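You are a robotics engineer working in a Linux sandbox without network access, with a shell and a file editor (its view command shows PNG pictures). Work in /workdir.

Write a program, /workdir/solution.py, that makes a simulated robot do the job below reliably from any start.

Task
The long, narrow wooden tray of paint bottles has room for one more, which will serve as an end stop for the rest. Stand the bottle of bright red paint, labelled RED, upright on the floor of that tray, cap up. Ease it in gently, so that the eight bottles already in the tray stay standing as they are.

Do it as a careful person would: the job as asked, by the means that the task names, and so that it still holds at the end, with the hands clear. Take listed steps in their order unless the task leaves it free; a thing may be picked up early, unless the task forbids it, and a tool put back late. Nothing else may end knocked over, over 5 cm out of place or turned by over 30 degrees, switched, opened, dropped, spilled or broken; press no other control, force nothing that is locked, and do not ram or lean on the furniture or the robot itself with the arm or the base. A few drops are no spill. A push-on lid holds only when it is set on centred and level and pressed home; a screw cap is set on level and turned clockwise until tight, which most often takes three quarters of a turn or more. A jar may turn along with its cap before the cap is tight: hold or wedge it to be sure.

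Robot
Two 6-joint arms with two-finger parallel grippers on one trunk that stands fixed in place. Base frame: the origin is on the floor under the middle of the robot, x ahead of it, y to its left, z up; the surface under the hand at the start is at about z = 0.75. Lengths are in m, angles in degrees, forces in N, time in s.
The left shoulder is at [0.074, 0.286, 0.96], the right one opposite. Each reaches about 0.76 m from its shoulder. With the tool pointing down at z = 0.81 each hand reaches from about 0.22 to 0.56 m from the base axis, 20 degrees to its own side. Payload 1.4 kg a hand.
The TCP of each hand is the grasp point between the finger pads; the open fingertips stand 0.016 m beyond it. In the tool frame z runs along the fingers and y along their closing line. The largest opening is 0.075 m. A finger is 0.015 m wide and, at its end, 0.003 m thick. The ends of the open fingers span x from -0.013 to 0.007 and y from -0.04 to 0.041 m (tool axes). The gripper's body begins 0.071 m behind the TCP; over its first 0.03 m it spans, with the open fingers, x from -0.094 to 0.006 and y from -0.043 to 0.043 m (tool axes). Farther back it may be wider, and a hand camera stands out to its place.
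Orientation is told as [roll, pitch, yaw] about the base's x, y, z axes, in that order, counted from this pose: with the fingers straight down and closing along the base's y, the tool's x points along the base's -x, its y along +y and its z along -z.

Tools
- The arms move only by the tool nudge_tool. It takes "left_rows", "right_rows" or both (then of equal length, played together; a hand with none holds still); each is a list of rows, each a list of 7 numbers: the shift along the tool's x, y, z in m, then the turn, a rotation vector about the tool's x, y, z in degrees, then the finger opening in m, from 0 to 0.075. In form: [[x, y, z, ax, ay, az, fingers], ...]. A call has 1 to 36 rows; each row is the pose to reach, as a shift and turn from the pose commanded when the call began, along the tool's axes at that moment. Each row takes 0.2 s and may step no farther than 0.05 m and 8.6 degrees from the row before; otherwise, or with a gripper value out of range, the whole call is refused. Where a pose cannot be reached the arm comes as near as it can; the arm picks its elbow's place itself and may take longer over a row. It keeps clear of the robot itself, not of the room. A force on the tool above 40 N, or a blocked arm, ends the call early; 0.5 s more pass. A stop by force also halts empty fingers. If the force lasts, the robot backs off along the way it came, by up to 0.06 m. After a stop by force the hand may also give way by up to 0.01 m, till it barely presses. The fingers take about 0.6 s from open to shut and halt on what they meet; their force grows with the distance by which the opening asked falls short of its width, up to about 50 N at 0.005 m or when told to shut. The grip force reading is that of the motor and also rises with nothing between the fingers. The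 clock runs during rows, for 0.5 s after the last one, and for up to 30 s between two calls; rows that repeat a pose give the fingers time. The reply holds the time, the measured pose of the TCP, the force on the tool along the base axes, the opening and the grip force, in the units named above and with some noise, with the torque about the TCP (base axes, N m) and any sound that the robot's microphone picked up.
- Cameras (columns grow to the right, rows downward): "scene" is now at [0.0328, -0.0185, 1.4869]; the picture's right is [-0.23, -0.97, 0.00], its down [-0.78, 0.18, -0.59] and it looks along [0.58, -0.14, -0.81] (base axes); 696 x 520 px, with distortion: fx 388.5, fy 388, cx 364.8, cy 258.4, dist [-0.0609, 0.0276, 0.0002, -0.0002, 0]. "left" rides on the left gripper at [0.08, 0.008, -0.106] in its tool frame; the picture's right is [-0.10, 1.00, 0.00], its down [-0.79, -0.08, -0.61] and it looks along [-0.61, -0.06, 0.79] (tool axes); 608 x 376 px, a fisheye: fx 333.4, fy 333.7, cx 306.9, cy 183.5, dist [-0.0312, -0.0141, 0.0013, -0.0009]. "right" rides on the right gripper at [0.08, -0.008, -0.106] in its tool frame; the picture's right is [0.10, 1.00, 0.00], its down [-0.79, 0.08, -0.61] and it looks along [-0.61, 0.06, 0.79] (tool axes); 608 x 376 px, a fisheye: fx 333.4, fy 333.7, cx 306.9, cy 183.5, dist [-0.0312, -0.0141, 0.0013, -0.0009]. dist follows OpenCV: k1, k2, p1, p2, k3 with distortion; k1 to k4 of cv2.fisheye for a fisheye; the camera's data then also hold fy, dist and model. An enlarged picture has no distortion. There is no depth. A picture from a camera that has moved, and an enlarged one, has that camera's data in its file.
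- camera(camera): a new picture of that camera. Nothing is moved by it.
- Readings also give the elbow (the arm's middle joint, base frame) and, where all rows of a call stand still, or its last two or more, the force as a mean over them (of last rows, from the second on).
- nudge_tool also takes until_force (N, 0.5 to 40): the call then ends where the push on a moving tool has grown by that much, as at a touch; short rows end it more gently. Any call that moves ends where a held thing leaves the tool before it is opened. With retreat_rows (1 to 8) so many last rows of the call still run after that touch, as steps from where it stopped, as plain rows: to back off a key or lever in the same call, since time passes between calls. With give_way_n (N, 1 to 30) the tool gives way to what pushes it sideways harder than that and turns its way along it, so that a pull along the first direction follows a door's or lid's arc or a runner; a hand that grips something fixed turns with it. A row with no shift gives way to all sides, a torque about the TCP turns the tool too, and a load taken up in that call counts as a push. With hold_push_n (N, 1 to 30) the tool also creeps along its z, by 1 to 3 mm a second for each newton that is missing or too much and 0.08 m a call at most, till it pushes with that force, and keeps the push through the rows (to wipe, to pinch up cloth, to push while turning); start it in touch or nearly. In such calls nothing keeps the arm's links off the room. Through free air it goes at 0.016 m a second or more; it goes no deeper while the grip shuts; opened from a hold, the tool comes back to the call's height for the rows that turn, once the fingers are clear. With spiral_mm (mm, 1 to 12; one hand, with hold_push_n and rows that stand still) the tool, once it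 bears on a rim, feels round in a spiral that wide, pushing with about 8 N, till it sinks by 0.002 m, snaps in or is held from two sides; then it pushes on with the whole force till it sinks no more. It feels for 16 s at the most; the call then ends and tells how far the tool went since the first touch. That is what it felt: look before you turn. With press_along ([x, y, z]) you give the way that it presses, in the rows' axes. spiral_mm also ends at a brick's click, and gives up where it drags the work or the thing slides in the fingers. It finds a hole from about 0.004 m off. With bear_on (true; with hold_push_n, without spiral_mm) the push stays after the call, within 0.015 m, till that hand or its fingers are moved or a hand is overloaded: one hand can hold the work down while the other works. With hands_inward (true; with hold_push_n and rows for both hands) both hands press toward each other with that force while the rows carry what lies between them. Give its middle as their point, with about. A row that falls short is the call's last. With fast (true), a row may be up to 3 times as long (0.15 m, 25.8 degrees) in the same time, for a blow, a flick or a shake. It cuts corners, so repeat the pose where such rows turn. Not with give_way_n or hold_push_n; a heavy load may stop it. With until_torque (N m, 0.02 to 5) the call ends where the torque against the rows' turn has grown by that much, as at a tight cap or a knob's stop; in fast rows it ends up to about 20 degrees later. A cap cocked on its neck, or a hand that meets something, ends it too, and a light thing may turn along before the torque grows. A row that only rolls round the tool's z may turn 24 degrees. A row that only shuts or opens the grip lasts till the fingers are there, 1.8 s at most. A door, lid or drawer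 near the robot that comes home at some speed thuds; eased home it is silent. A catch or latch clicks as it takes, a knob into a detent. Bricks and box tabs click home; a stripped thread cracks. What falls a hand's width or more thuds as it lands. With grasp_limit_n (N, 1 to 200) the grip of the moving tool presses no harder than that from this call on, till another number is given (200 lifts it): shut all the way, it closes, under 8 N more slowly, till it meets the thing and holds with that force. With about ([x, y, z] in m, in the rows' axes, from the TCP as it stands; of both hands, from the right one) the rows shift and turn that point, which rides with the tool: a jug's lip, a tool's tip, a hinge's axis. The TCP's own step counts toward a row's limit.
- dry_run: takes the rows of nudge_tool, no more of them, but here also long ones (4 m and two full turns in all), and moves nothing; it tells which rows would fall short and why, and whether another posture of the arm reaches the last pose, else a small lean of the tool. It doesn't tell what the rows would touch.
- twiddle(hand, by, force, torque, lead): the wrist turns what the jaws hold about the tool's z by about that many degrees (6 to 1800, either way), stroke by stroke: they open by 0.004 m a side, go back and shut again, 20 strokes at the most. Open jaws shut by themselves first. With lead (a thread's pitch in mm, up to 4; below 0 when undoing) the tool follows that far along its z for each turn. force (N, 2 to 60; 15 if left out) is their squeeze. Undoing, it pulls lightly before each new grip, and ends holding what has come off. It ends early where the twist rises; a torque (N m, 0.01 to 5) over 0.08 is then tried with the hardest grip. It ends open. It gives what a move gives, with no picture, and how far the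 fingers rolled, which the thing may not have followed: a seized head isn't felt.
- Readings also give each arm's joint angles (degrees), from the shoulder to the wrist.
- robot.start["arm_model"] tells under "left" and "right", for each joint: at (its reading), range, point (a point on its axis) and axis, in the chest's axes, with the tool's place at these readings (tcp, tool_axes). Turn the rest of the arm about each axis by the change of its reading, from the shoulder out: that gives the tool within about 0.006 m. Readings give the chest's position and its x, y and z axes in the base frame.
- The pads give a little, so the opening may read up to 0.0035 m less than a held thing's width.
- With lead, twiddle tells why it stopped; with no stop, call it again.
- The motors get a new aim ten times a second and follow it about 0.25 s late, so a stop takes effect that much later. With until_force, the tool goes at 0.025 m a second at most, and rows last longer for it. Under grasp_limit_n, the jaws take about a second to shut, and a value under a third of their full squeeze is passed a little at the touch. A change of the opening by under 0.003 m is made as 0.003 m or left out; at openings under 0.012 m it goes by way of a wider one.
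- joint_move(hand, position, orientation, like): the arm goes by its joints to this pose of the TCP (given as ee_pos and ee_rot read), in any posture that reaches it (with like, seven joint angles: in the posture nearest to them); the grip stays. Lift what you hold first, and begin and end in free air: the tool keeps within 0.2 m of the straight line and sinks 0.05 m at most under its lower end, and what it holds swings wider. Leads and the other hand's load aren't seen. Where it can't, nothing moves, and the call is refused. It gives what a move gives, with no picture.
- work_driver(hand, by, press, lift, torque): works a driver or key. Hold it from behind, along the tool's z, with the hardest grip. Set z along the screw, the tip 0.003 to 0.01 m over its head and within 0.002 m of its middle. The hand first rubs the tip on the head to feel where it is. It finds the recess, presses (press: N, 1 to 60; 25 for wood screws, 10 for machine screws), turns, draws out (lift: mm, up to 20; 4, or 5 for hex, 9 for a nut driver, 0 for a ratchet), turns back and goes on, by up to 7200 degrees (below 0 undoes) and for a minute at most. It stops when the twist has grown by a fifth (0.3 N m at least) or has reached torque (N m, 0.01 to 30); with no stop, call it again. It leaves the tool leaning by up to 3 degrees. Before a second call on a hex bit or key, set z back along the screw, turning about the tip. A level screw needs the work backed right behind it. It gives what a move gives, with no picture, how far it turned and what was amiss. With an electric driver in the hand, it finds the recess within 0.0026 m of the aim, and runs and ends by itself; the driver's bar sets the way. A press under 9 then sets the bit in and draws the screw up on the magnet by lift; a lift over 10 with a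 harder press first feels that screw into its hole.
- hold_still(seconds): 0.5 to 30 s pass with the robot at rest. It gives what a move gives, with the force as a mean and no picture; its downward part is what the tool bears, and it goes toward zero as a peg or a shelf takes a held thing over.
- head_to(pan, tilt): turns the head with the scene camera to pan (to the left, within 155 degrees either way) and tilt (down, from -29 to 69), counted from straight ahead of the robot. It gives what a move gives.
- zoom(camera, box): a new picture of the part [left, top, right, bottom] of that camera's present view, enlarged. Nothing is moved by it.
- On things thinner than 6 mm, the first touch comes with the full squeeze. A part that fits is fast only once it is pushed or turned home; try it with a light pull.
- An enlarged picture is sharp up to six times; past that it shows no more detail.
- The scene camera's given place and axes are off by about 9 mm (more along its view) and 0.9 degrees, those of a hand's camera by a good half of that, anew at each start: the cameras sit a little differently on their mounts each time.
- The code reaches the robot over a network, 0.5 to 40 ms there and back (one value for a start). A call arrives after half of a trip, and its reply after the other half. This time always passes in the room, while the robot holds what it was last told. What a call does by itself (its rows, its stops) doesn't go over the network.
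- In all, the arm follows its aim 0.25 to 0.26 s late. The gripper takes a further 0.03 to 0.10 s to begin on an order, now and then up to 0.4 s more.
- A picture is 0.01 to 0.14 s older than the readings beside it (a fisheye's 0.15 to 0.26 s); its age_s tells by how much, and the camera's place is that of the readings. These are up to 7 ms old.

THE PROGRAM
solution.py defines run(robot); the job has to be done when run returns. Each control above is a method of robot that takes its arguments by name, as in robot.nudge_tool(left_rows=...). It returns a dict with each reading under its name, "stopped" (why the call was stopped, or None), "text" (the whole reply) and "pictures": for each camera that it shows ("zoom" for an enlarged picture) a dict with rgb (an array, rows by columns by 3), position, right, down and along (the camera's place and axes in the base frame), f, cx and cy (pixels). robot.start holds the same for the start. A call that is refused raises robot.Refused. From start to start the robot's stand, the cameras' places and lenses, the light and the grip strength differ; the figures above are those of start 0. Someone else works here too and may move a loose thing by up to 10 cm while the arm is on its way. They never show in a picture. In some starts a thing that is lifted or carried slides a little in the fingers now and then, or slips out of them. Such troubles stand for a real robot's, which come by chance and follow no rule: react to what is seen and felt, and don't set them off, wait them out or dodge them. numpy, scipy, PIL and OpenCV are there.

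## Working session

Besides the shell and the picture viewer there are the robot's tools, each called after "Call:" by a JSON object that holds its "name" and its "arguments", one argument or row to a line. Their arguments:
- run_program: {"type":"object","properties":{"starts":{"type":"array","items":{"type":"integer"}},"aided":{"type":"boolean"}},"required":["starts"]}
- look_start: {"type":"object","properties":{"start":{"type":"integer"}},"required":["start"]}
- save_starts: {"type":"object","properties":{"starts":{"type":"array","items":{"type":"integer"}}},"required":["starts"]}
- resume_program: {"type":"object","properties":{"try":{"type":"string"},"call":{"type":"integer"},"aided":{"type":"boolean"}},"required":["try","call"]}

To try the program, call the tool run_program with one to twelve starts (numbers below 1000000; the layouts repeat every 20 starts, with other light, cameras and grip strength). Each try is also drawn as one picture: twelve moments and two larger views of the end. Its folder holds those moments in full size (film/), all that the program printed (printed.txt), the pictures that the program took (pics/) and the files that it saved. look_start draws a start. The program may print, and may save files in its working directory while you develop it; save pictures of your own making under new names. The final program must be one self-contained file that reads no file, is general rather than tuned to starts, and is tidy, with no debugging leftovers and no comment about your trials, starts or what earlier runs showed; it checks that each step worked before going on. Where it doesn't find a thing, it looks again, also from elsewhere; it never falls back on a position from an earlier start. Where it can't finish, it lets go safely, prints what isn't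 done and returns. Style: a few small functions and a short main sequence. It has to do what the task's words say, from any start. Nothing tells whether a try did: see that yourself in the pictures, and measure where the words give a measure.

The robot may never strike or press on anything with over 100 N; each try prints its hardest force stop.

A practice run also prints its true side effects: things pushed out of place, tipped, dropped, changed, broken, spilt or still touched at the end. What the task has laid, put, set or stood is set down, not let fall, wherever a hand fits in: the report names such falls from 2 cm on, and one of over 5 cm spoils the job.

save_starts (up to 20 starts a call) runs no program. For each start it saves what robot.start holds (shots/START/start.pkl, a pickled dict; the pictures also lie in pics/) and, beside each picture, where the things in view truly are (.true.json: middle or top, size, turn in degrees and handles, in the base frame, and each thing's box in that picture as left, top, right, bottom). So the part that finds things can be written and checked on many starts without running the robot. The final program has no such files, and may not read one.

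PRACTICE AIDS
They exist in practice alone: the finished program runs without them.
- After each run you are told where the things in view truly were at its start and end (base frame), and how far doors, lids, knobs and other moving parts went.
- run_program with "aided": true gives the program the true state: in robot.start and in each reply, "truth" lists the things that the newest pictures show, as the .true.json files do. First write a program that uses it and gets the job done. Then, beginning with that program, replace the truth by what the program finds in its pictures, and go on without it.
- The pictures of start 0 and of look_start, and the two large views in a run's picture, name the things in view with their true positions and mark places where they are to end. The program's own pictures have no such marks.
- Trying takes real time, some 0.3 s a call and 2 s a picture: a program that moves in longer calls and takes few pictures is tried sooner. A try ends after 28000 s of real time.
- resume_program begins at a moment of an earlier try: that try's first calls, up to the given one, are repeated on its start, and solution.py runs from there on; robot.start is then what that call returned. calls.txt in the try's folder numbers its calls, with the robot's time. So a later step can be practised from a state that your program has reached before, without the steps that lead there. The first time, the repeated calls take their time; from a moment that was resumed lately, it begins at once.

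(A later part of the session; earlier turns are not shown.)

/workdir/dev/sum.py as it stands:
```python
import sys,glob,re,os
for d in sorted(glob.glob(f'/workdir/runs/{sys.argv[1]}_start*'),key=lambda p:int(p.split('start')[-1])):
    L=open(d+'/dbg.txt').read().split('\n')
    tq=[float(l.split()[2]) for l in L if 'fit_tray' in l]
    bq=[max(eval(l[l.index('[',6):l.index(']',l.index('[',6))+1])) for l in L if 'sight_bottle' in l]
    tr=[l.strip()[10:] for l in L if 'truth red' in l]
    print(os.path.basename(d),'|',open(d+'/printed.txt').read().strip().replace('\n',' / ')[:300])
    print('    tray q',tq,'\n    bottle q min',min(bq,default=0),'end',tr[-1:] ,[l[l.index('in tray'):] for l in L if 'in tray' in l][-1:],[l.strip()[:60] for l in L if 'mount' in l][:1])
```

```bash
cd /workdir && python3 dev/sum.py 008; for s in 30 31 32 33 34 35; do echo $s $(grep -o "tcp in bottle \[[^]]*\]" runs/008_start$s/dbg.txt | sed 's/.* \([0-9.]*\) *\]/\1/' | tail -n +4 | tr '\n' ' '); done
```

```text
008_start30 | The red bottle stands in the tray.
    tray q [0.62, 0.19, 0.57, 0.5, 0.5, 0.51, 0.51, 0.56, 0.61, 0.52, 0.5, 0.44, 0.49, 0.49, 0.41, 0.66] 
    bottle q min 0.47 end ['[0.414, 0.131, 0.797] 0'] ['in tray [42.7 -2.1  3.6]'] ['mount [-0.8 -3.4 -4.8] [-0. -0. -0.]']
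008_start31 | The red bottle stands in the tray.
    tray q [0.65, 0.17, 0.45, 0.44, 0.45, 0.47, 0.46, 0.52, 0.54, 0.51, 0.43, 0.41, 0.47, 0.5, 0.48, 0.67] 
    bottle q min 0.49 end ['[0.415, 0.208, 0.797] 0'] ['in tray [47.9  2.2  3.6]'] ['mount [0.8 2.2 4.1] [-0.3  0.2  0.1]']
008_start32 | The red bottle stands in the tray.
    tray q [0.65, 0.06, 0.57, 0.5, 0.49, 0.49, 0.55, 0.6, 0.53, 0.5, 0.5, 0.52, 0.49, 0.46, 0.68] 
    bottle q min 0.5 end ['[0.38, 0.1, 0.797] 0'] ['in tray [46.8  0.2  3.5]'] ['mount [ 3.   1.9 -5.8] [-0.1  0.2  0. ]']
008_start33 | The red bottle stands in the tray.
    tray q [0.62, 0.14, 0.61, 0.61, 0.54, 0.53, 0.5, 0.54, 0.57, 0.42, 0.54, 0.63, 0.6, 0.64, 0.57, 0.54, 0.46, 0.67] 
    bottle q min 0.43 end ['[0.417, 0.134, 0.797] 0'] ['in tray [46.9 -1.   3.9]'] ['mount [ 4.1 -4.2  2.8] [ 0.1  0.3 -0.1]']
008_start34 | The red bottle stands in the tray.
    tray q [0.65, 0.16, 0.57, 0.55, 0.57, 0.52, 0.58, 0.62, 0.47, 0.48, 0.51, 0.56, 0.54, 0.67] 
    bottle q min 0.49 end ['[0.414, 0.205, 0.797] 0'] ['in tray [45.7  0.4  3.3]'] ['mount [-3.1 -1.4  0.3] [ 0.5  0.  -0.2]']
008_start35 | The red bottle stands in the tray.
    tray q [0.65, 0.12, 0.5, 0.58, 0.55, 0.52, 0.52, 0.55, 0.63, 0.58, 0.49, 0.53, 0.49, 0.51, 0.53, 0.7] 
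    bottle q min 0.45 end ['[0.381, 0.093, 0.797] 0'] ['in tray [42.9 -5.   3.9]'] ['mount [ 2.3 -4.2 -2.3] [ 0.2  0.  -0.1]']
30 51.9 51.8 51.8 51.7 51.9 51.9 51.8 51.6 51.6 51.5 51.7 51.7 51.9 52.1 51.8 51.9 51.8 51.9 52.2
31 51.7 50.2 50.2 50.3 50.2 49.8 53.9 54.2 54.1 53.9 54.2 54.1 53.9 54.2 54.1 54.2 53.7
32 50.6 50.7 50.7 50.9 50.6 51.3 50.6 50.6 50.8 50.7 50.9 50.8 50.5 50.4 50.6 50.8 51.2 50.5 50.9 50.8 51.1
33 49.9 49.9 49.9 50.5 50.1 50.1 50.2 50.1 49.9 50.2 50.2 50.2 49.9 50.3 50.2 49.8 50.1 50.1 50.1 49.9 50.1 50.4 50.3 49.7 50.1
34 49.9 49.9 50.7 50.3 49.8 50.1 49.8 49.9 50.2 49.8 49.6 49.9 49.7 49.9 50.3 50.2 50.3 50.4 51.4 50.2 49.9
35 51.5 50.9 50.4 50.3 50.3 50.4 50.4 50.2 50.3 50.4 50.4 50.3 50.2 50.5 50.4 50.3 50.5 50.3 50.5 50.4 50.2 50.4
```

View /workdir/runs/008_start33/film.png

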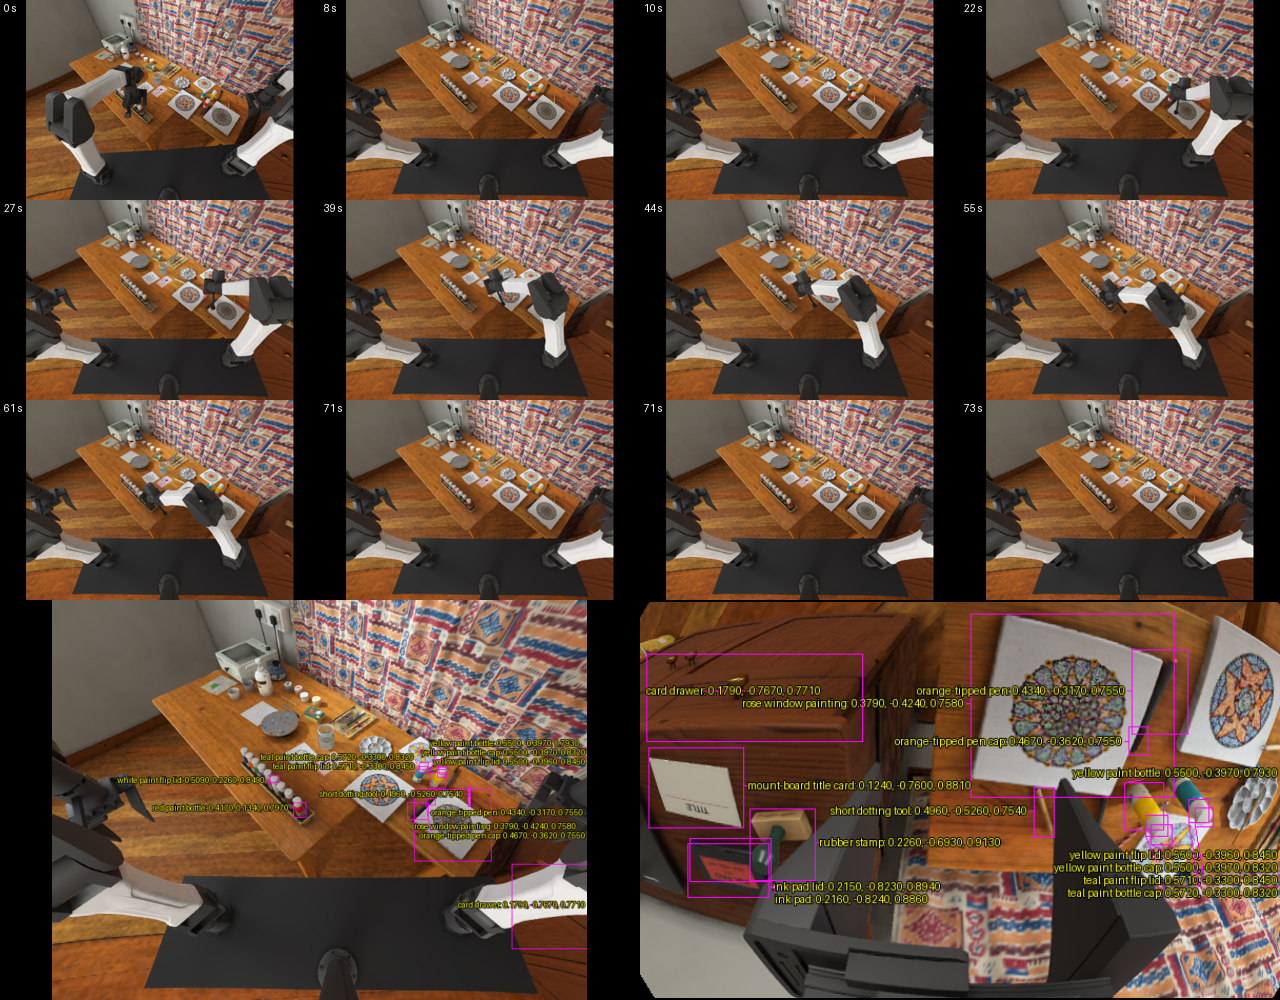

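Call:
{"name": "run_program", "arguments": {
  "starts": [40,41,42,43,44,45,46,47,48,49,50,51],
  "aided": true
}}

```text
start 40: the program ran to its end; ended at 65 s after 76 calls; force stops 0; side effects: none; picture: runs/009_start40/film.png
truly, at the start (base frame, m): red paint bottle middle [0.44, -0.359, 0.793], turned 111.0 degrees; bottle tray top [0.495, 0.212, 0.754], turned -135.0 degrees; red paint flip lid middle [0.441, -0.359, 0.845], turned to -0.0 degrees (shut 0.0, open 150.0); red paint bottle cap middle [0.44, -0.359, 0.832], turned 111.0 degrees; orange-tipped pen middle [0.407, -0.349, 0.755], turned 119.0 degrees; teal paint flip lid middle [0.536, -0.365, 0.845], turned to -0.0 degrees (shut 0.0, open 150.0); teal paint bottle cap middle [0.536, -0.365, 0.832], turned 143.0 degrees; yellow paint flip lid middle [0.515, -0.432, 0.845], turned to -0.0 degrees (shut 0.0, open 150.0); orange-tipped pen cap middle [0.436, -0.397, 0.755], turned 119.0 degrees; butterfly painting middle [0.484, -0.205, 0.758], turned -135.0 degrees; yellow paint bottle cap middle [0.515, -0.432, 0.832], turned -178.0 degrees; teal paint bottle middle [0.536, -0.365, 0.793], turned 143.0 degrees; brown paint flip lid middle [0.416, 0.133, 0.849], turned to -0.0 degrees (shut 0.0, open 150.0); brown paint bottle cap middle [0.416, 0.133, 0.836], turned -135.0 degrees; yellow paint bottle middle [0.515, -0.432, 0.793], turned -178.0 degrees; rose window painting middle [0.344, -0.459, 0.758], turned -138.0 degrees
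truly, at the end (base frame, m): red paint bottle middle [0.38, 0.096, 0.797], turned 166.0 degrees; rubber stamp middle [0.191, -0.728, 0.913], turned -125.0 degrees; rose window painting middle [0.344, -0.459, 0.758], turned -138.0 degrees; yellow paint flip lid middle [0.515, -0.432, 0.845], turned to -0.0 degrees (shut 0.0, open 150.0); yellow paint bottle cap middle [0.515, -0.432, 0.832], turned -178.0 degrees; orange-tipped pen cap middle [0.436, -0.397, 0.755], turned 119.0 degrees; orange-tipped pen middle [0.407, -0.349, 0.755], turned 119.0 degrees; short dotting tool middle [0.461, -0.561, 0.754], turned -17.0 degrees; yellow paint bottle middle [0.515, -0.432, 0.793], turned -178.0 degrees; teal paint flip lid middle [0.536, -0.365, 0.845], turned to -0.0 degrees (shut 0.0, open 150.0); mount-board title card middle [0.088, -0.795, 0.881], turned -139.0 degrees; teal paint bottle cap middle [0.536, -0.365, 0.832], turned 143.0 degrees; red-tipped pen middle [0.54, -0.513, 0.755], turned 143.0 degrees; teal paint bottle middle [0.536, -0.365, 0.793], turned 143.0 degrees; ink pad lid middle [0.18, -0.859, 0.894], turned to -0.0 degrees (shut 0.0, open 175.0); ink pad middle [0.18, -0.859, 0.886], turned -135.0 degrees
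truly, parts that move: red paint flip lid turns from 0 (shut) to 150 (open) degrees: -0 at the start, -0 to -0 on the way, -0 at the end; teal paint flip lid turns from 0 (shut) to 150 (open) degrees: -0 at the start, -0 to -0 on the way, -0 at the end; yellow paint flip lid turns from 0 (shut) to 150 (open) degrees: -0 at the start, -0 to -0 on the way, -0 at the end; brown paint flip lid turns from 0 (shut) to 150 (open) degrees: -0 at the start, -0 to -0 on the way, -0 at the end; card drawer slides from 0 (shut) to 240 (open) mm: 0 at the start, 0 to 0 on the way, 0 at the end; black paint flip lid turns from 0 (shut) to 150 (open) degrees: -0 at the start, -0 to -0 on the way, -0 at the end; white paint flip lid turns from 0 (shut) to 150 (open) degrees: -0 at the start, -0 to -0 on the way, -0 at the end; pink paint flip lid turns from 0 (shut) to 150 (open) degrees: -0 at the start, -0 to -0 on the way, -0 at the end
The red bottle stands in the tray.

start 41: the program ran to its end; ended at 67 s after 77 calls; force stops 0; side effects: none; picture: runs/009_start41/film.png
truly, at the start (base frame, m): red paint bottle middle [0.476, -0.324, 0.793], turned 111.0 degrees; brown paint flip lid middle [0.451, 0.169, 0.849], turned to -0.0 degrees (shut 0.0, open 150.0); brown paint bottle cap middle [0.451, 0.168, 0.836], turned -135.0 degrees; red paint flip lid middle [0.476, -0.324, 0.845], turned to -0.0 degrees (shut 0.0, open 150.0); red paint bottle cap middle [0.476, -0.324, 0.832], turned 111.0 degrees; black paint flip lid middle [0.48, 0.198, 0.849], turned to -0.0 degrees (shut 0.0, open 150.0); brown paint bottle middle [0.451, 0.168, 0.797], turned -135.0 degrees; black paint bottle cap middle [0.48, 0.197, 0.836], turned -135.0 degrees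; orange-tipped pen middle [0.443, -0.314, 0.755], turned 119.0 degrees; butterfly painting middle [0.519, -0.17, 0.758], turned -135.0 degrees; black paint bottle middle [0.48, 0.197, 0.797], turned -135.0 degrees; white paint flip lid middle [0.509, 0.227, 0.849], turned to -0.0 degrees (shut 0.0, open 150.0); white paint bottle cap middle [0.509, 0.226, 0.836], turned -135.0 degrees; teal paint flip lid middle [0.571, -0.33, 0.845], turned to -0.0 degrees (shut 0.0, open 150.0); orange-tipped pen cap middle [0.471, -0.361, 0.755], turned 119.0 degrees; teal paint bottle cap middle [0.572, -0.33, 0.832], turned 143.0 degrees
truly, at the end (base frame, m): red paint bottle middle [0.417, 0.133, 0.797], turned 163.0 degrees; rubber stamp middle [0.226, -0.693, 0.913], turned -125.0 degrees; rose window painting middle [0.379, -0.424, 0.758], turned -138.0 degrees; mount-board title card middle [0.124, -0.76, 0.881], turned -139.0 degrees; ink pad lid middle [0.215, -0.823, 0.894], turned to -0.0 degrees (shut 0.0, open 175.0); short dotting tool middle [0.496, -0.526, 0.754], turned -17.0 degrees; yellow paint flip lid middle [0.55, -0.396, 0.845], turned to -0.0 degrees (shut 0.0, open 150.0); ink pad middle [0.216, -0.824, 0.886], turned -135.0 degrees; orange-tipped pen cap middle [0.47, -0.362, 0.755], turned 120.0 degrees; yellow paint bottle cap middle [0.55, -0.397, 0.832], turned -178.0 degrees; orange-tipped pen middle [0.441, -0.315, 0.755], turned 120.0 degrees; card drawer middle [0.179, -0.767, 0.771], slid to 0.0 (shut 0.0, open 0.24); white paint flip lid middle [0.509, 0.226, 0.849], turned to -0.0 degrees (shut 0.0, open 150.0); black paint flip lid middle [0.48, 0.197, 0.849], turned to -0.0 degrees (shut 0.0, open 150.0); yellow paint bottle middle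 [0.55, -0.397, 0.793], turned -178.0 degrees; pink paint flip lid middle [0.538, 0.255, 0.849], turned to -0.0 degrees (shut 0.0, open 150.0)
truly, parts that move: brown paint flip lid turns from 0 (shut) to 150 (open) degrees: -0 at the start, -0 to -0 on the way, -0 at the end; red paint flip lid turns from 0 (shut) to 150 (open) degrees: -0 at the start, -0 to -0 on the way, -0 at the end; black paint flip lid turns from 0 (shut) to 150 (open) degrees: -0 at the start, -0 to -0 on the way, -0 at the end; white paint flip lid turns from 0 (shut) to 150 (open) degrees: -0 at the start, -0 to -0 on the way, -0 at the end; teal paint flip lid turns from 0 (shut) to 150 (open) degrees: -0 at the start, -0 to -0 on the way, -0 at the end; yellow paint flip lid turns from 0 (shut) to 150 (open) degrees: -0 at the start, -0 to -0 on the way, -0 at the end; card drawer slides from 0 (shut) to 240 (open) mm: 0 at the start, 0 to 0 on the way, 0 at the end; pink paint flip lid turns from 0 (shut) to 150 (open) degrees: -0 at the start, -0 to -0 on the way, -0 at the end
The red bottle stands in the tray.

start 42: the program ran to its end; ended at 69 s after 80 calls; force stops 0; side effects: none; picture: runs/009_start42/film.png
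truly, at the start (base frame, m): red paint bottle middle [0.476, -0.253, 0.793], turned 111.0 degrees; bottle tray top [0.53, 0.318, 0.754], turned -135.0 degrees; brown paint flip lid middle [0.451, 0.239, 0.849], turned to -0.0 degrees (shut 0.0, open 150.0); brown paint bottle cap middle [0.451, 0.239, 0.836], turned -135.0 degrees; black paint flip lid middle [0.48, 0.268, 0.849], turned to -0.0 degrees (shut 0.0, open 150.0); black paint bottle cap middle [0.48, 0.268, 0.836], turned -135.0 degrees; brown paint bottle middle [0.451, 0.239, 0.797], turned -135.0 degrees; black paint bottle middle [0.48, 0.268, 0.797], turned -135.0 degrees; white paint flip lid middle [0.509, 0.297, 0.849], turned to -0.0 degrees (shut 0.0, open 150.0); rubber stamp middle [0.226, -0.622, 0.913], turned -125.0 degrees; white paint bottle cap middle [0.509, 0.297, 0.836], turned -135.0 degrees; white paint bottle middle [0.509, 0.297, 0.797], turned -135.0 degrees; pink paint flip lid middle [0.538, 0.326, 0.849], turned to -0.0 degrees (shut 0.0, open 150.0); pink paint bottle cap middle [0.538, 0.326, 0.836], turned -135.0 degrees; pink paint bottle middle [0.538, 0.326, 0.797], turned -135.0 degrees; bottle tray middle [0.53, 0.318, 0.763], turned -135.0 degrees
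truly, at the end (base frame, m): red paint bottle middle [0.413, 0.204, 0.797], turned 161.0 degrees; rubber stamp middle [0.226, -0.622, 0.913], turned -125.0 degrees; mount-board title card middle [0.124, -0.689, 0.881], turned -139.0 degrees; ink pad lid middle [0.215, -0.753, 0.894], turned to -0.0 degrees (shut 0.0, open 175.0); ink pad middle [0.216, -0.753, 0.886], turned -135.0 degrees; rose window painting middle [0.379, -0.353, 0.758], turned -138.0 degrees; card drawer middle [0.179, -0.697, 0.771], slid to 0.0 (shut 0.0, open 0.24); brown paint flip lid middle [0.451, 0.239, 0.849], turned to -0.0 degrees (shut 0.0, open 150.0); black paint flip lid middle [0.48, 0.268, 0.849], turned to -0.0 degrees (shut 0.0, open 150.0); red paint flip lid middle [0.414, 0.205, 0.849], turned to -0.0 degrees (shut 0.0, open 150.0); brown paint bottle cap middle [0.451, 0.239, 0.836], turned -135.0 degrees; white paint flip lid middle [0.509, 0.297, 0.849], turned to -0.0 degrees (shut 0.0, open 150.0); black paint bottle cap middle [0.48, 0.268, 0.836], turned -135.0 degrees; red paint bottle cap middle [0.413, 0.204, 0.836], turned 161.0 degrees; white paint bottle cap middle [0.509, 0.297, 0.836], turned -135.0 degrees; short dotting tool middle [0.496, -0.455, 0.754], turned -17.0 degrees
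truly, parts that move: brown paint flip lid turns from 0 (shut) to 150 (open) degrees: -0 at the start, -0 to -0 on the way, -0 at the end; black paint flip lid turns from 0 (shut) to 150 (open) degrees: -0 at the start, -0 to -0 on the way, -0 at the end; white paint flip lid turns from 0 (shut) to 150 (open) degrees: -0 at the start, -0 to -0 on the way, -0 at the end; pink paint flip lid turns from 0 (shut) to 150 (open) degrees: -0 at the start, -0 to -0 on the way, -0 at the end; red paint flip lid turns from 0 (shut) to 150 (open) degrees: -0 at the start, -0 to -0 on the way, -0 at the end; ink pad lid turns from 0 (shut) to 175 (open) degrees: -0 at the start, -0 to -0 on the way, -0 at the end; yellow paint flip lid turns from 0 (shut) to 150 (open) degrees: -0 at the start, -0 to -0 on the way, -0 at the end; card drawer slides from 0 (shut) to 240 (open) mm: 0 at the start, 0 to 0 on the way, 0 at the end
The red bottle stands in the tray.

start 43: the program ran to its end; ended at 66 s after 77 calls; force stops 0; side effects: none; picture: runs/009_start43/film.png
truly, at the start (base frame, m): red paint bottle middle [0.44, -0.359, 0.793], turned 111.0 degrees; bottle tray top [0.495, 0.212, 0.754], turned -135.0 degrees; rubber stamp middle [0.191, -0.728, 0.913], turned -125.0 degrees; rose window painting middle [0.344, -0.459, 0.758], turned -138.0 degrees; short dotting tool middle [0.461, -0.561, 0.754], turned -17.0 degrees; black paint flip lid middle [0.445, 0.162, 0.849], turned to -0.0 degrees (shut 0.0, open 150.0); black paint bottle cap middle [0.445, 0.162, 0.836], turned -135.0 degrees; brown paint bottle middle [0.416, 0.133, 0.797], turned -135.0 degrees; red paint flip lid middle [0.441, -0.359, 0.845], turned to -0.0 degrees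 (shut 0.0, open 150.0); red paint bottle cap middle [0.44, -0.359, 0.832], turned 111.0 degrees; yellow paint flip lid middle [0.515, -0.432, 0.845], turned to -0.0 degrees (shut 0.0, open 150.0); yellow paint bottle cap middle [0.515, -0.432, 0.832], turned -178.0 degrees; orange-tipped pen cap middle [0.436, -0.397, 0.755], turned 119.0 degrees; white paint flip lid middle [0.474, 0.191, 0.849], turned to -0.0 degrees (shut 0.0, open 150.0); black paint bottle middle [0.445, 0.162, 0.797], turned -135.0 degrees; white paint bottle cap middle [0.474, 0.191, 0.836], turned -135.0 degrees
truly, at the end (base frame, m): red paint bottle middle [0.381, 0.1, 0.797], turned 167.0 degrees; rubber stamp middle [0.191, -0.728, 0.913], turned -125.0 degrees; rose window painting middle [0.344, -0.459, 0.758], turned -138.0 degrees; yellow paint flip lid middle [0.515, -0.432, 0.845], turned to -0.0 degrees (shut 0.0, open 150.0); yellow paint bottle cap middle [0.515, -0.432, 0.832], turned -178.0 degrees; orange-tipped pen cap middle [0.436, -0.397, 0.755], turned 119.0 degrees; orange-tipped pen middle [0.407, -0.349, 0.755], turned 119.0 degrees; short dotting tool middle [0.461, -0.561, 0.754], turned -17.0 degrees; yellow paint bottle middle [0.515, -0.432, 0.793], turned -178.0 degrees; teal paint flip lid middle [0.536, -0.365, 0.845], turned to -0.0 degrees (shut 0.0, open 150.0); teal paint bottle cap middle [0.536, -0.365, 0.832], turned 143.0 degrees; mount-board title card middle [0.088, -0.795, 0.881], turned -139.0 degrees; teal paint bottle middle [0.536, -0.365, 0.793], turned 143.0 degrees; red-tipped pen middle [0.54, -0.513, 0.755], turned 143.0 degrees; ink pad lid middle [0.18, -0.859, 0.894], turned to -0.0 degrees (shut 0.0, open 175.0); ink pad middle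 [0.18, -0.859, 0.886], turned -135.0 degrees
truly, parts that move: black paint flip lid turns from 0 (shut) to 150 (open) degrees: -0 at the start, -0 to -0 on the way, -0 at the end; red paint flip lid turns from 0 (shut) to 150 (open) degrees: -0 at the start, -0 to -0 on the way, -0 at the end; yellow paint flip lid turns from 0 (shut) to 150 (open) degrees: -0 at the start, -0 to -0 on the way, -0 at the end; white paint flip lid turns from 0 (shut) to 150 (open) degrees: -0 at the start, -0 to -0 on the way, -0 at the end; ink pad lid turns from 0 (shut) to 175 (open) degrees: -0 at the start, -0 to -0 on the way, -0 at the end; teal paint flip lid turns from 0 (shut) to 150 (open) degrees: -0 at the start, -0 to -0 on the way, -0 at the end; brown paint flip lid turns from 0 (shut) to 150 (open) degrees: -0 at the start, -0 to -0 on the way, -0 at the end; pink paint flip lid turns from 0 (shut) to 150 (open) degrees: -0 at the start, -0 to -0 on the way, -0 at the end
The red bottle stands in the tray.

start 44: the program ran to its end; ended at 67 s after 77 calls; force stops 0; side effects: none; picture: runs/009_start44/film.png
truly, at the start (base frame, m): red paint bottle middle [0.476, -0.324, 0.793], turned 111.0 degrees; brown paint flip lid middle [0.451, 0.169, 0.849], turned to -0.0 degrees (shut 0.0, open 150.0); brown paint bottle cap middle [0.451, 0.168, 0.836], turned -135.0 degrees; black paint flip lid middle [0.48, 0.198, 0.849], turned to -0.0 degrees (shut 0.0, open 150.0); brown paint bottle middle [0.451, 0.168, 0.797], turned -135.0 degrees; red paint flip lid middle [0.476, -0.323, 0.845], turned to -0.0 degrees (shut 0.0, open 150.0); black paint bottle cap middle [0.48, 0.197, 0.836], turned -135.0 degrees; red paint bottle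 cap middle [0.476, -0.324, 0.832], turned 111.0 degrees; orange-tipped pen middle [0.443, -0.314, 0.755], turned 119.0 degrees; black paint bottle middle [0.48, 0.197, 0.797], turned -135.0 degrees; butterfly painting middle [0.519, -0.17, 0.758], turned -135.0 degrees; white paint flip lid middle [0.509, 0.227, 0.849], turned to -0.0 degrees (shut 0.0, open 150.0); white paint bottle cap middle [0.509, 0.226, 0.836], turned -135.0 degrees; white paint bottle middle [0.509, 0.226, 0.797], turned -135.0 degrees; pink paint flip lid middle [0.538, 0.256, 0.849], turned to -0.0 degrees (shut 0.0, open 150.0); teal paint flip lid middle [0.572, -0.33, 0.845], turned to -0.0 degrees (shut 0.0, open 150.0)
truly, at the end (base frame, m): red paint bottle middle [0.414, 0.133, 0.797], turned 161.0 degrees; rubber stamp middle [0.226, -0.693, 0.913], turned -125.0 degrees; rose window painting middle [0.379, -0.424, 0.758], turned -138.0 degrees; mount-board title card middle [0.124, -0.76, 0.881], turned -139.0 degrees; yellow paint flip lid middle [0.55, -0.396, 0.845], turned to -0.0 degrees (shut 0.0, open 150.0); short dotting tool middle [0.496, -0.526, 0.754], turned -17.0 degrees; orange-tipped pen cap middle [0.468, -0.362, 0.755], turned 121.0 degrees; orange-tipped pen middle [0.437, -0.316, 0.755], turned 122.0 degrees; yellow paint bottle cap middle [0.55, -0.397, 0.832], turned -178.0 degrees; ink pad lid middle [0.216, -0.823, 0.894], turned to -0.0 degrees (shut 0.0, open 175.0); ink pad middle [0.216, -0.824, 0.886], turned -135.0 degrees; card drawer middle [0.179, -0.767, 0.771], slid to 0.0 (shut 0.0, open 0.24); yellow paint bottle middle [0.55, -0.397, 0.793], turned -178.0 degrees; white paint flip lid middle [0.509, 0.227, 0.849], turned to -0.0 degrees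 (shut 0.0, open 150.0); black paint flip lid middle [0.48, 0.198, 0.849], turned to -0.0 degrees (shut 0.0, open 150.0); teal paint flip lid middle [0.572, -0.33, 0.845], turned to -0.0 degrees (shut 0.0, open 150.0)
truly, parts that move: brown paint flip lid turns from 0 (shut) to 150 (open) degrees: -0 at the start, -0 to -0 on the way, -0 at the end; black paint flip lid turns from 0 (shut) to 150 (open) degrees: -0 at the start, -0 to -0 on the way, -0 at the end; red paint flip lid turns from 0 (shut) to 150 (open) degrees: -0 at the start, -0 to -0 on the way, -0 at the end; white paint flip lid turns from 0 (shut) to 150 (open) degrees: -0 at the start, -0 to -0 on the way, -0 at the end; pink paint flip lid turns from 0 (shut) to 150 (open) degrees: -0 at the start, -0 to -0 on the way, -0 at the end; teal paint flip lid turns from 0 (shut) to 150 (open) degrees: -0 at the start, -0 to -0 on the way, -0 at the end; yellow paint flip lid turns from 0 (shut) to 150 (open) degrees: -0 at the start, -0 to -0 on the way, -0 at the end; card drawer slides from 0 (shut) to 240 (open) mm: 0 at the start, 0 to 0 on the way, 0 at the end
The red bottle stands in the tray.

start 45: the program ran to its end; ended at 72 s after 83 calls; force stops 0; side effects: none; picture: runs/009_start45/film.png
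truly, at the start (base frame, m): red paint bottle middle [0.476, -0.253, 0.793], turned 111.0 degrees; red paint flip lid middle [0.476, -0.253, 0.845], turned to -0.0 degrees (shut 0.0, open 150.0); red paint bottle cap middle [0.476, -0.253, 0.832], turned 111.0 degrees; brown paint flip lid middle [0.451, 0.239, 0.849], turned to -0.0 degrees (shut 0.0, open 150.0); orange-tipped pen middle [0.443, -0.243, 0.755], turned 119.0 degrees; brown paint bottle cap middle [0.451, 0.239, 0.836], turned -135.0 degrees; butterfly painting middle [0.519, -0.099, 0.758], turned -135.0 degrees; black paint flip lid middle [0.48, 0.268, 0.849], turned to -0.0 degrees (shut 0.0, open 150.0); black paint bottle cap middle [0.48, 0.268, 0.836], turned -135.0 degrees; brown paint bottle middle [0.451, 0.239, 0.797], turned -135.0 degrees; white paint flip lid middle [0.509, 0.297, 0.849], turned to -0.0 degrees (shut 0.0, open 150.0); orange-tipped pen cap middle [0.471, -0.291, 0.755], turned 119.0 degrees; white paint bottle cap middle [0.509, 0.297, 0.836], turned -135.0 degrees; black paint bottle middle [0.48, 0.268, 0.797], turned -135.0 degrees; rose window painting middle [0.379, -0.353, 0.758], turned -138.0 degrees; teal paint bottle middle [0.572, -0.259, 0.793], turned 143.0 degrees
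truly, at the end (base frame, m): red paint bottle middle [0.413, 0.205, 0.797], turned 163.0 degrees; rubber stamp middle [0.226, -0.622, 0.913], turned -125.0 degrees; mount-board title card middle [0.124, -0.689, 0.881], turned -139.0 degrees; ink pad lid middle [0.215, -0.753, 0.894], turned to -0.0 degrees (shut 0.0, open 175.0); ink pad middle [0.216, -0.753, 0.886], turned -135.0 degrees; rose window painting middle [0.379, -0.353, 0.758], turned -138.0 degrees; card drawer middle [0.179, -0.697, 0.771], slid to 0.0 (shut 0.0, open 0.24); black paint flip lid middle [0.48, 0.268, 0.849], turned to -0.0 degrees (shut 0.0, open 150.0); brown paint flip lid middle [0.451, 0.239, 0.849], turned to -0.0 degrees (shut 0.0, open 150.0); red paint flip lid middle [0.413, 0.205, 0.849], turned to -0.0 degrees (shut 0.0, open 150.0); white paint flip lid middle [0.509, 0.297, 0.849], turned to -0.0 degrees (shut 0.0, open 150.0); black paint bottle cap middle [0.48, 0.268, 0.836], turned -135.0 degrees; brown paint bottle cap middle [0.451, 0.239, 0.836], turned -135.0 degrees; red paint bottle cap middle [0.413, 0.205, 0.836], turned 163.0 degrees; white paint bottle cap middle [0.509, 0.297, 0.836], turned -135.0 degrees; short dotting tool middle [0.496, -0.455, 0.754], turned -17.0 degrees
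truly, parts that move: red paint flip lid turns from 0 (shut) to 150 (open) degrees: -0 at the start, -0 to -0 on the way, -0 at the end; brown paint flip lid turns from 0 (shut) to 150 (open) degrees: -0 at the start, -0 to -0 on the way, -0 at the end; black paint flip lid turns from 0 (shut) to 150 (open) degrees: -0 at the start, -0 to -0 on the way, -0 at the end; white paint flip lid turns from 0 (shut) to 150 (open) degrees: -0 at the start, -0 to -0 on the way, -0 at the end; yellow paint flip lid turns from 0 (shut) to 150 (open) degrees: -0 at the start, -0 to -0 on the way, -0 at the end; ink pad lid turns from 0 (shut) to 175 (open) degrees: -0 at the start, -0 to -0 on the way, -0 at the end; card drawer slides from 0 (shut) to 240 (open) mm: 0 at the start, 0 to 0 on the way, 0 at the end; pink paint flip lid turns from 0 (shut) to 150 (open) degrees: -0 at the start, -0 to -0 on the way, -0 at the end
The red bottle stands in the tray.

start 46: the program ran to its end; ended at 71 s after 82 calls; force stops 0; side effects: none; picture: runs/009_start46/film.png
truly, at the start (base frame, m): red paint bottle middle [0.44, -0.359, 0.793], turned 111.0 degrees; bottle tray top [0.495, 0.212, 0.754], turned -135.0 degrees; brown paint flip lid middle [0.416, 0.133, 0.849], turned to -0.0 degrees (shut 0.0, open 150.0); brown paint bottle cap middle [0.416, 0.133, 0.836], turned -135.0 degrees; black paint flip lid middle [0.445, 0.162, 0.849], turned to -0.0 degrees (shut 0.0, open 150.0); black paint bottle cap middle [0.445, 0.162, 0.836], turned -135.0 degrees; brown paint bottle middle [0.416, 0.133, 0.797], turned -135.0 degrees; rubber stamp middle [0.191, -0.728, 0.913], turned -125.0 degrees; black paint bottle middle [0.445, 0.162,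 0.797], turned -135.0 degrees; white paint bottle middle [0.474, 0.191, 0.797], turned -135.0 degrees; pink paint flip lid middle [0.502, 0.22, 0.849], turned to -0.0 degrees (shut 0.0, open 150.0); rose window painting middle [0.344, -0.459, 0.758], turned -138.0 degrees; pink paint bottle middle [0.503, 0.22, 0.797], turned -135.0 degrees; short dotting tool middle [0.461, -0.561, 0.754], turned -17.0 degrees; bottle tray middle [0.495, 0.212, 0.763], turned -135.0 degrees; purple paint flip lid middle [0.531, 0.249, 0.849], turned to -0.0 degrees (shut 0.0, open 150.0)
truly, at the end (base frame, m): red paint bottle middle [0.378, 0.099, 0.797], turned 170.0 degrees; rubber stamp middle [0.191, -0.728, 0.913], turned -125.0 degrees; rose window painting middle [0.344, -0.459, 0.758], turned -138.0 degrees; yellow paint flip lid middle [0.515, -0.432, 0.845], turned to -0.0 degrees (shut 0.0, open 150.0); yellow paint bottle cap middle [0.515, -0.432, 0.832], turned -178.0 degrees; orange-tipped pen middle [0.404, -0.35, 0.755], turned 121.0 degrees; orange-tipped pen cap middle [0.434, -0.397, 0.755], turned 121.0 degrees; short dotting tool middle [0.461, -0.561, 0.754], turned -17.0 degrees; mount-board title card middle [0.088, -0.795, 0.881], turned -139.0 degrees; yellow paint bottle middle [0.515, -0.432, 0.793], turned -178.0 degrees; teal paint flip lid middle [0.536, -0.365, 0.845], turned to -0.0 degrees (shut 0.0, open 150.0); teal paint bottle cap middle [0.536, -0.365, 0.832], turned 143.0 degrees; ink pad lid middle [0.18, -0.859, 0.894], turned to -0.0 degrees (shut 0.0, open 175.0); ink pad middle [0.18, -0.859, 0.886], turned -135.0 degrees; pink paint flip lid middle [0.503, 0.22, 0.849], turned to -0.0 degrees (shut 0.0, open 150.0); white paint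 flip lid middle [0.474, 0.191, 0.849], turned to -0.0 degrees (shut 0.0, open 150.0)
truly, parts that move: brown paint flip lid turns from 0 (shut) to 150 (open) degrees: -0 at the start, -0 to -0 on the way, -0 at the end; black paint flip lid turns from 0 (shut) to 150 (open) degrees: -0 at the start, -0 to -0 on the way, -0 at the end; pink paint flip lid turns from 0 (shut) to 150 (open) degrees: -0 at the start, -0 to -0 on the way, -0 at the end; purple paint flip lid turns from 0 (shut) to 150 (open) degrees: -0 at the start, -0 to -0 on the way, -0 at the end; red paint flip lid turns from 0 (shut) to 150 (open) degrees: -0 at the start, -0 to -0 on the way, -0 at the end; yellow paint flip lid turns from 0 (shut) to 150 (open) degrees: -0 at the start, -0 to -0 on the way, -0 at the end; ink pad lid turns from 0 (shut) to 175 (open) degrees: -0 at the start, -0 to -0 on the way, -0 at the end; card drawer slides from 0 (shut) to 240 (open) mm: 0 at the start, 0 to 0 on the way, 0 at the end
The red bottle stands in the tray.

start 47: the program ran to its end; ended at 102 s after 124 calls; force stops 0; side effects: none; picture: runs/009_start47/film.png
truly, at the start (base frame, m): red paint bottle middle [0.476, -0.324, 0.793], turned 111.0 degrees; bottle tray top [0.53, 0.247, 0.754], turned -135.0 degrees; brown paint flip lid middle [0.451, 0.169, 0.849], turned to -0.0 degrees (shut 0.0, open 150.0); brown paint bottle cap middle [0.451, 0.168, 0.836], turned -135.0 degrees; rubber stamp middle [0.226, -0.693, 0.913], turned -125.0 degrees; brown paint bottle middle [0.451, 0.168, 0.797], turned -135.0 degrees; black paint bottle middle [0.48, 0.197, 0.797], turned -135.0 degrees; rose window painting middle [0.379, -0.424, 0.758], turned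 -138.0 degrees; white paint flip lid middle [0.509, 0.227, 0.849], turned to -0.0 degrees (shut 0.0, open 150.0); white paint bottle cap middle [0.509, 0.226, 0.836], turned -135.0 degrees; white paint bottle middle [0.509, 0.226, 0.797], turned -135.0 degrees; short dotting tool middle [0.496, -0.526, 0.754], turned -17.0 degrees; pink paint flip lid middle [0.538, 0.256, 0.849], turned to -0.0 degrees (shut 0.0, open 150.0); pink paint bottle cap middle [0.538, 0.255, 0.836], turned -135.0 degrees; mount-board title card middle [0.124, -0.76, 0.881], turned -139.0 degrees; red paint flip lid middle [0.476, -0.324, 0.845], turned to -0.0 degrees (shut 0.0, open 150.0)
truly, at the end (base frame, m): red paint bottle middle [0.419, 0.132, 0.797], turned 157.0 degrees; rubber stamp middle [0.226, -0.693, 0.913], turned -125.0 degrees; rose window painting middle [0.379, -0.424, 0.758], turned -138.0 degrees; mount-board title card middle [0.124, -0.76, 0.881], turned -139.0 degrees; short dotting tool middle [0.496, -0.526, 0.754], turned -17.0 degrees; yellow paint flip lid middle [0.55, -0.396, 0.845], turned to -0.0 degrees (shut 0.0, open 150.0); ink pad lid middle [0.215, -0.823, 0.894], turned to -0.0 degrees (shut 0.0, open 175.0); orange-tipped pen cap middle [0.469, -0.362, 0.755], turned 120.0 degrees; ink pad middle [0.216, -0.824, 0.886], turned -135.0 degrees; yellow paint bottle cap middle [0.55, -0.397, 0.832], turned -178.0 degrees; orange-tipped pen middle [0.44, -0.315, 0.755], turned 121.0 degrees; card drawer middle [0.179, -0.767, 0.771], slid to 0.0 (shut 0.0, open 0.24); yellow paint bottle middle [0.55, -0.397, 0.793], turned -178.0 degrees; white paint flip lid middle [0.509, 0.226, 0.849], turned to -0.0 degrees (shut 0.0, open 150.0); black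 paint flip lid middle [0.48, 0.197, 0.849], turned to -0.0 degrees (shut 0.0, open 150.0); pink paint flip lid middle [0.538, 0.255, 0.849], turned to -0.0 degrees (shut 0.0, open 150.0)
truly, parts that move: brown paint flip lid turns from 0 (shut) to 150 (open) degrees: -0 at the start, -0 to -0 on the way, -0 at the end; white paint flip lid turns from 0 (shut) to 150 (open) degrees: -0 at the start, -0 to -0 on the way, -0 at the end; pink paint flip lid turns from 0 (shut) to 150 (open) degrees: -0 at the start, -0 to -0 on the way, -0 at the end; red paint flip lid turns from 0 (shut) to 150 (open) degrees: -0 at the start, -0 to -0 on the way, -0 at the end; yellow paint flip lid turns from 0 (shut) to 150 (open) degrees: -0 at the start, -0 to -0 on the way, -0 at the end; ink pad lid turns from 0 (shut) to 175 (open) degrees: -0 at the start, -0 to -0 on the way, -0 at the end; card drawer slides from 0 (shut) to 240 (open) mm: 0 at the start, 0 to 0 on the way, 0 at the end; teal paint flip lid turns from 0 (shut) to 150 (open) degrees: -0 at the start, -0 to -0 on the way, -0 at the end
Attempt 1: the bottle has slid down in the fingers
The red bottle stands in the tray.

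start 48: the program ran to its end; ended at 68 s after 77 calls; force stops 0; side effects: none; picture: runs/009_start48/film.png
truly, at the start (base frame, m): red paint bottle middle [0.476, -0.253, 0.793], turned 111.0 degrees; bottle tray top [0.53, 0.318, 0.754], turned -135.0 degrees; rubber stamp middle [0.226, -0.622, 0.913], turned -125.0 degrees; brown paint flip lid middle [0.451, 0.239, 0.849], turned to -0.0 degrees (shut 0.0, open 150.0); brown paint bottle cap middle [0.451, 0.239, 0.836], turned -135.0 degrees; black paint flip lid middle [0.48, 0.268, 0.849], turned to -0.0 degrees (shut 0.0, open 150.0); brown paint bottle middle [0.451, 0.239, 0.797], turned -135.0 degrees; black paint bottle cap middle [0.48, 0.268, 0.836], turned -135.0 degrees; black paint bottle middle [0.48, 0.268, 0.797], turned -135.0 degrees; white paint flip lid middle [0.509, 0.297, 0.849], turned to -0.0 degrees (shut 0.0, open 150.0); rose window painting middle [0.379, -0.353, 0.758], turned -138.0 degrees; white paint bottle cap middle [0.509, 0.297, 0.836], turned -135.0 degrees; mount-board title card middle [0.124, -0.689, 0.881], turned -139.0 degrees; white paint bottle middle [0.509, 0.297, 0.797], turned -135.0 degrees; ink pad lid middle [0.215, -0.753, 0.894], turned to -0.0 degrees (shut 0.0, open 175.0); ink pad middle [0.216, -0.753, 0.886], turned -135.0 degrees
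truly, at the end (base frame, m): red paint bottle middle [0.413, 0.201, 0.797], turned 159.0 degrees; rubber stamp middle [0.226, -0.622, 0.913], turned -125.0 degrees; mount-board title card middle [0.124, -0.689, 0.881], turned -139.0 degrees; ink pad lid middle [0.215, -0.753, 0.894], turned to -0.0 degrees (shut 0.0, open 175.0); ink pad middle [0.216, -0.753, 0.886], turned -135.0 degrees; card drawer middle [0.179, -0.697, 0.771], slid to 0.0 (shut 0.0, open 0.24); rose window painting middle [0.379, -0.353, 0.758], turned -138.0 degrees; short dotting tool middle [0.496, -0.455, 0.754], turned -17.0 degrees; black paint flip lid middle [0.48, 0.268, 0.849], turned to -0.0 degrees (shut 0.0, open 150.0); brown paint flip lid middle [0.451, 0.239, 0.849], turned to -0.0 degrees (shut 0.0, open 150.0); white paint flip lid middle [0.509, 0.297, 0.849], turned to -0.0 degrees (shut 0.0, open 150.0); black paint bottle cap middle [0.48, 0.268, 0.836], turned -135.0 degrees; brown paint bottle cap middle [0.451, 0.239, 0.836], turned -135.0 degrees; red paint flip lid middle [0.413, 0.201, 0.849], turned to -0.0 degrees (shut 0.0, open 150.0); white paint bottle cap middle [0.509, 0.297, 0.836], turned -135.0 degrees; pink paint flip lid middle [0.538, 0.326, 0.849], turned to -0.0 degrees (shut 0.0, open 150.0)
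truly, parts that move: brown paint flip lid turns from 0 (shut) to 150 (open) degrees: -0 at the start, -0 to -0 on the way, -0 at the end; black paint flip lid turns from 0 (shut) to 150 (open) degrees: -0 at the start, -0 to -0 on the way, -0 at the end; white paint flip lid turns from 0 (shut) to 150 (open) degrees: -0 at the start, -0 to -0 on the way, -0 at the end; ink pad lid turns from 0 (shut) to 175 (open) degrees: -0 at the start, -0 to -0 on the way, -0 at the end; red paint flip lid turns from 0 (shut) to 150 (open) degrees: -0 at the start, -0 to -0 on the way, -0 at the end; card drawer slides from 0 (shut) to 240 (open) mm: 0 at the start, 0 to 0 on the way, 0 at the end; yellow paint flip lid turns from 0 (shut) to 150 (open) degrees: -0 at the start, -0 to -0 on the way, -0 at the end; pink paint flip lid turns from 0 (shut) to 150 (open) degrees: -0 at the start, -0 to -0 on the way, -0 at the end
The red bottle stands in the tray.

start 49: the program ran to its end; ended at 69 s after 81 calls; force stops 0; side effects: none; picture: runs/009_start49/film.png
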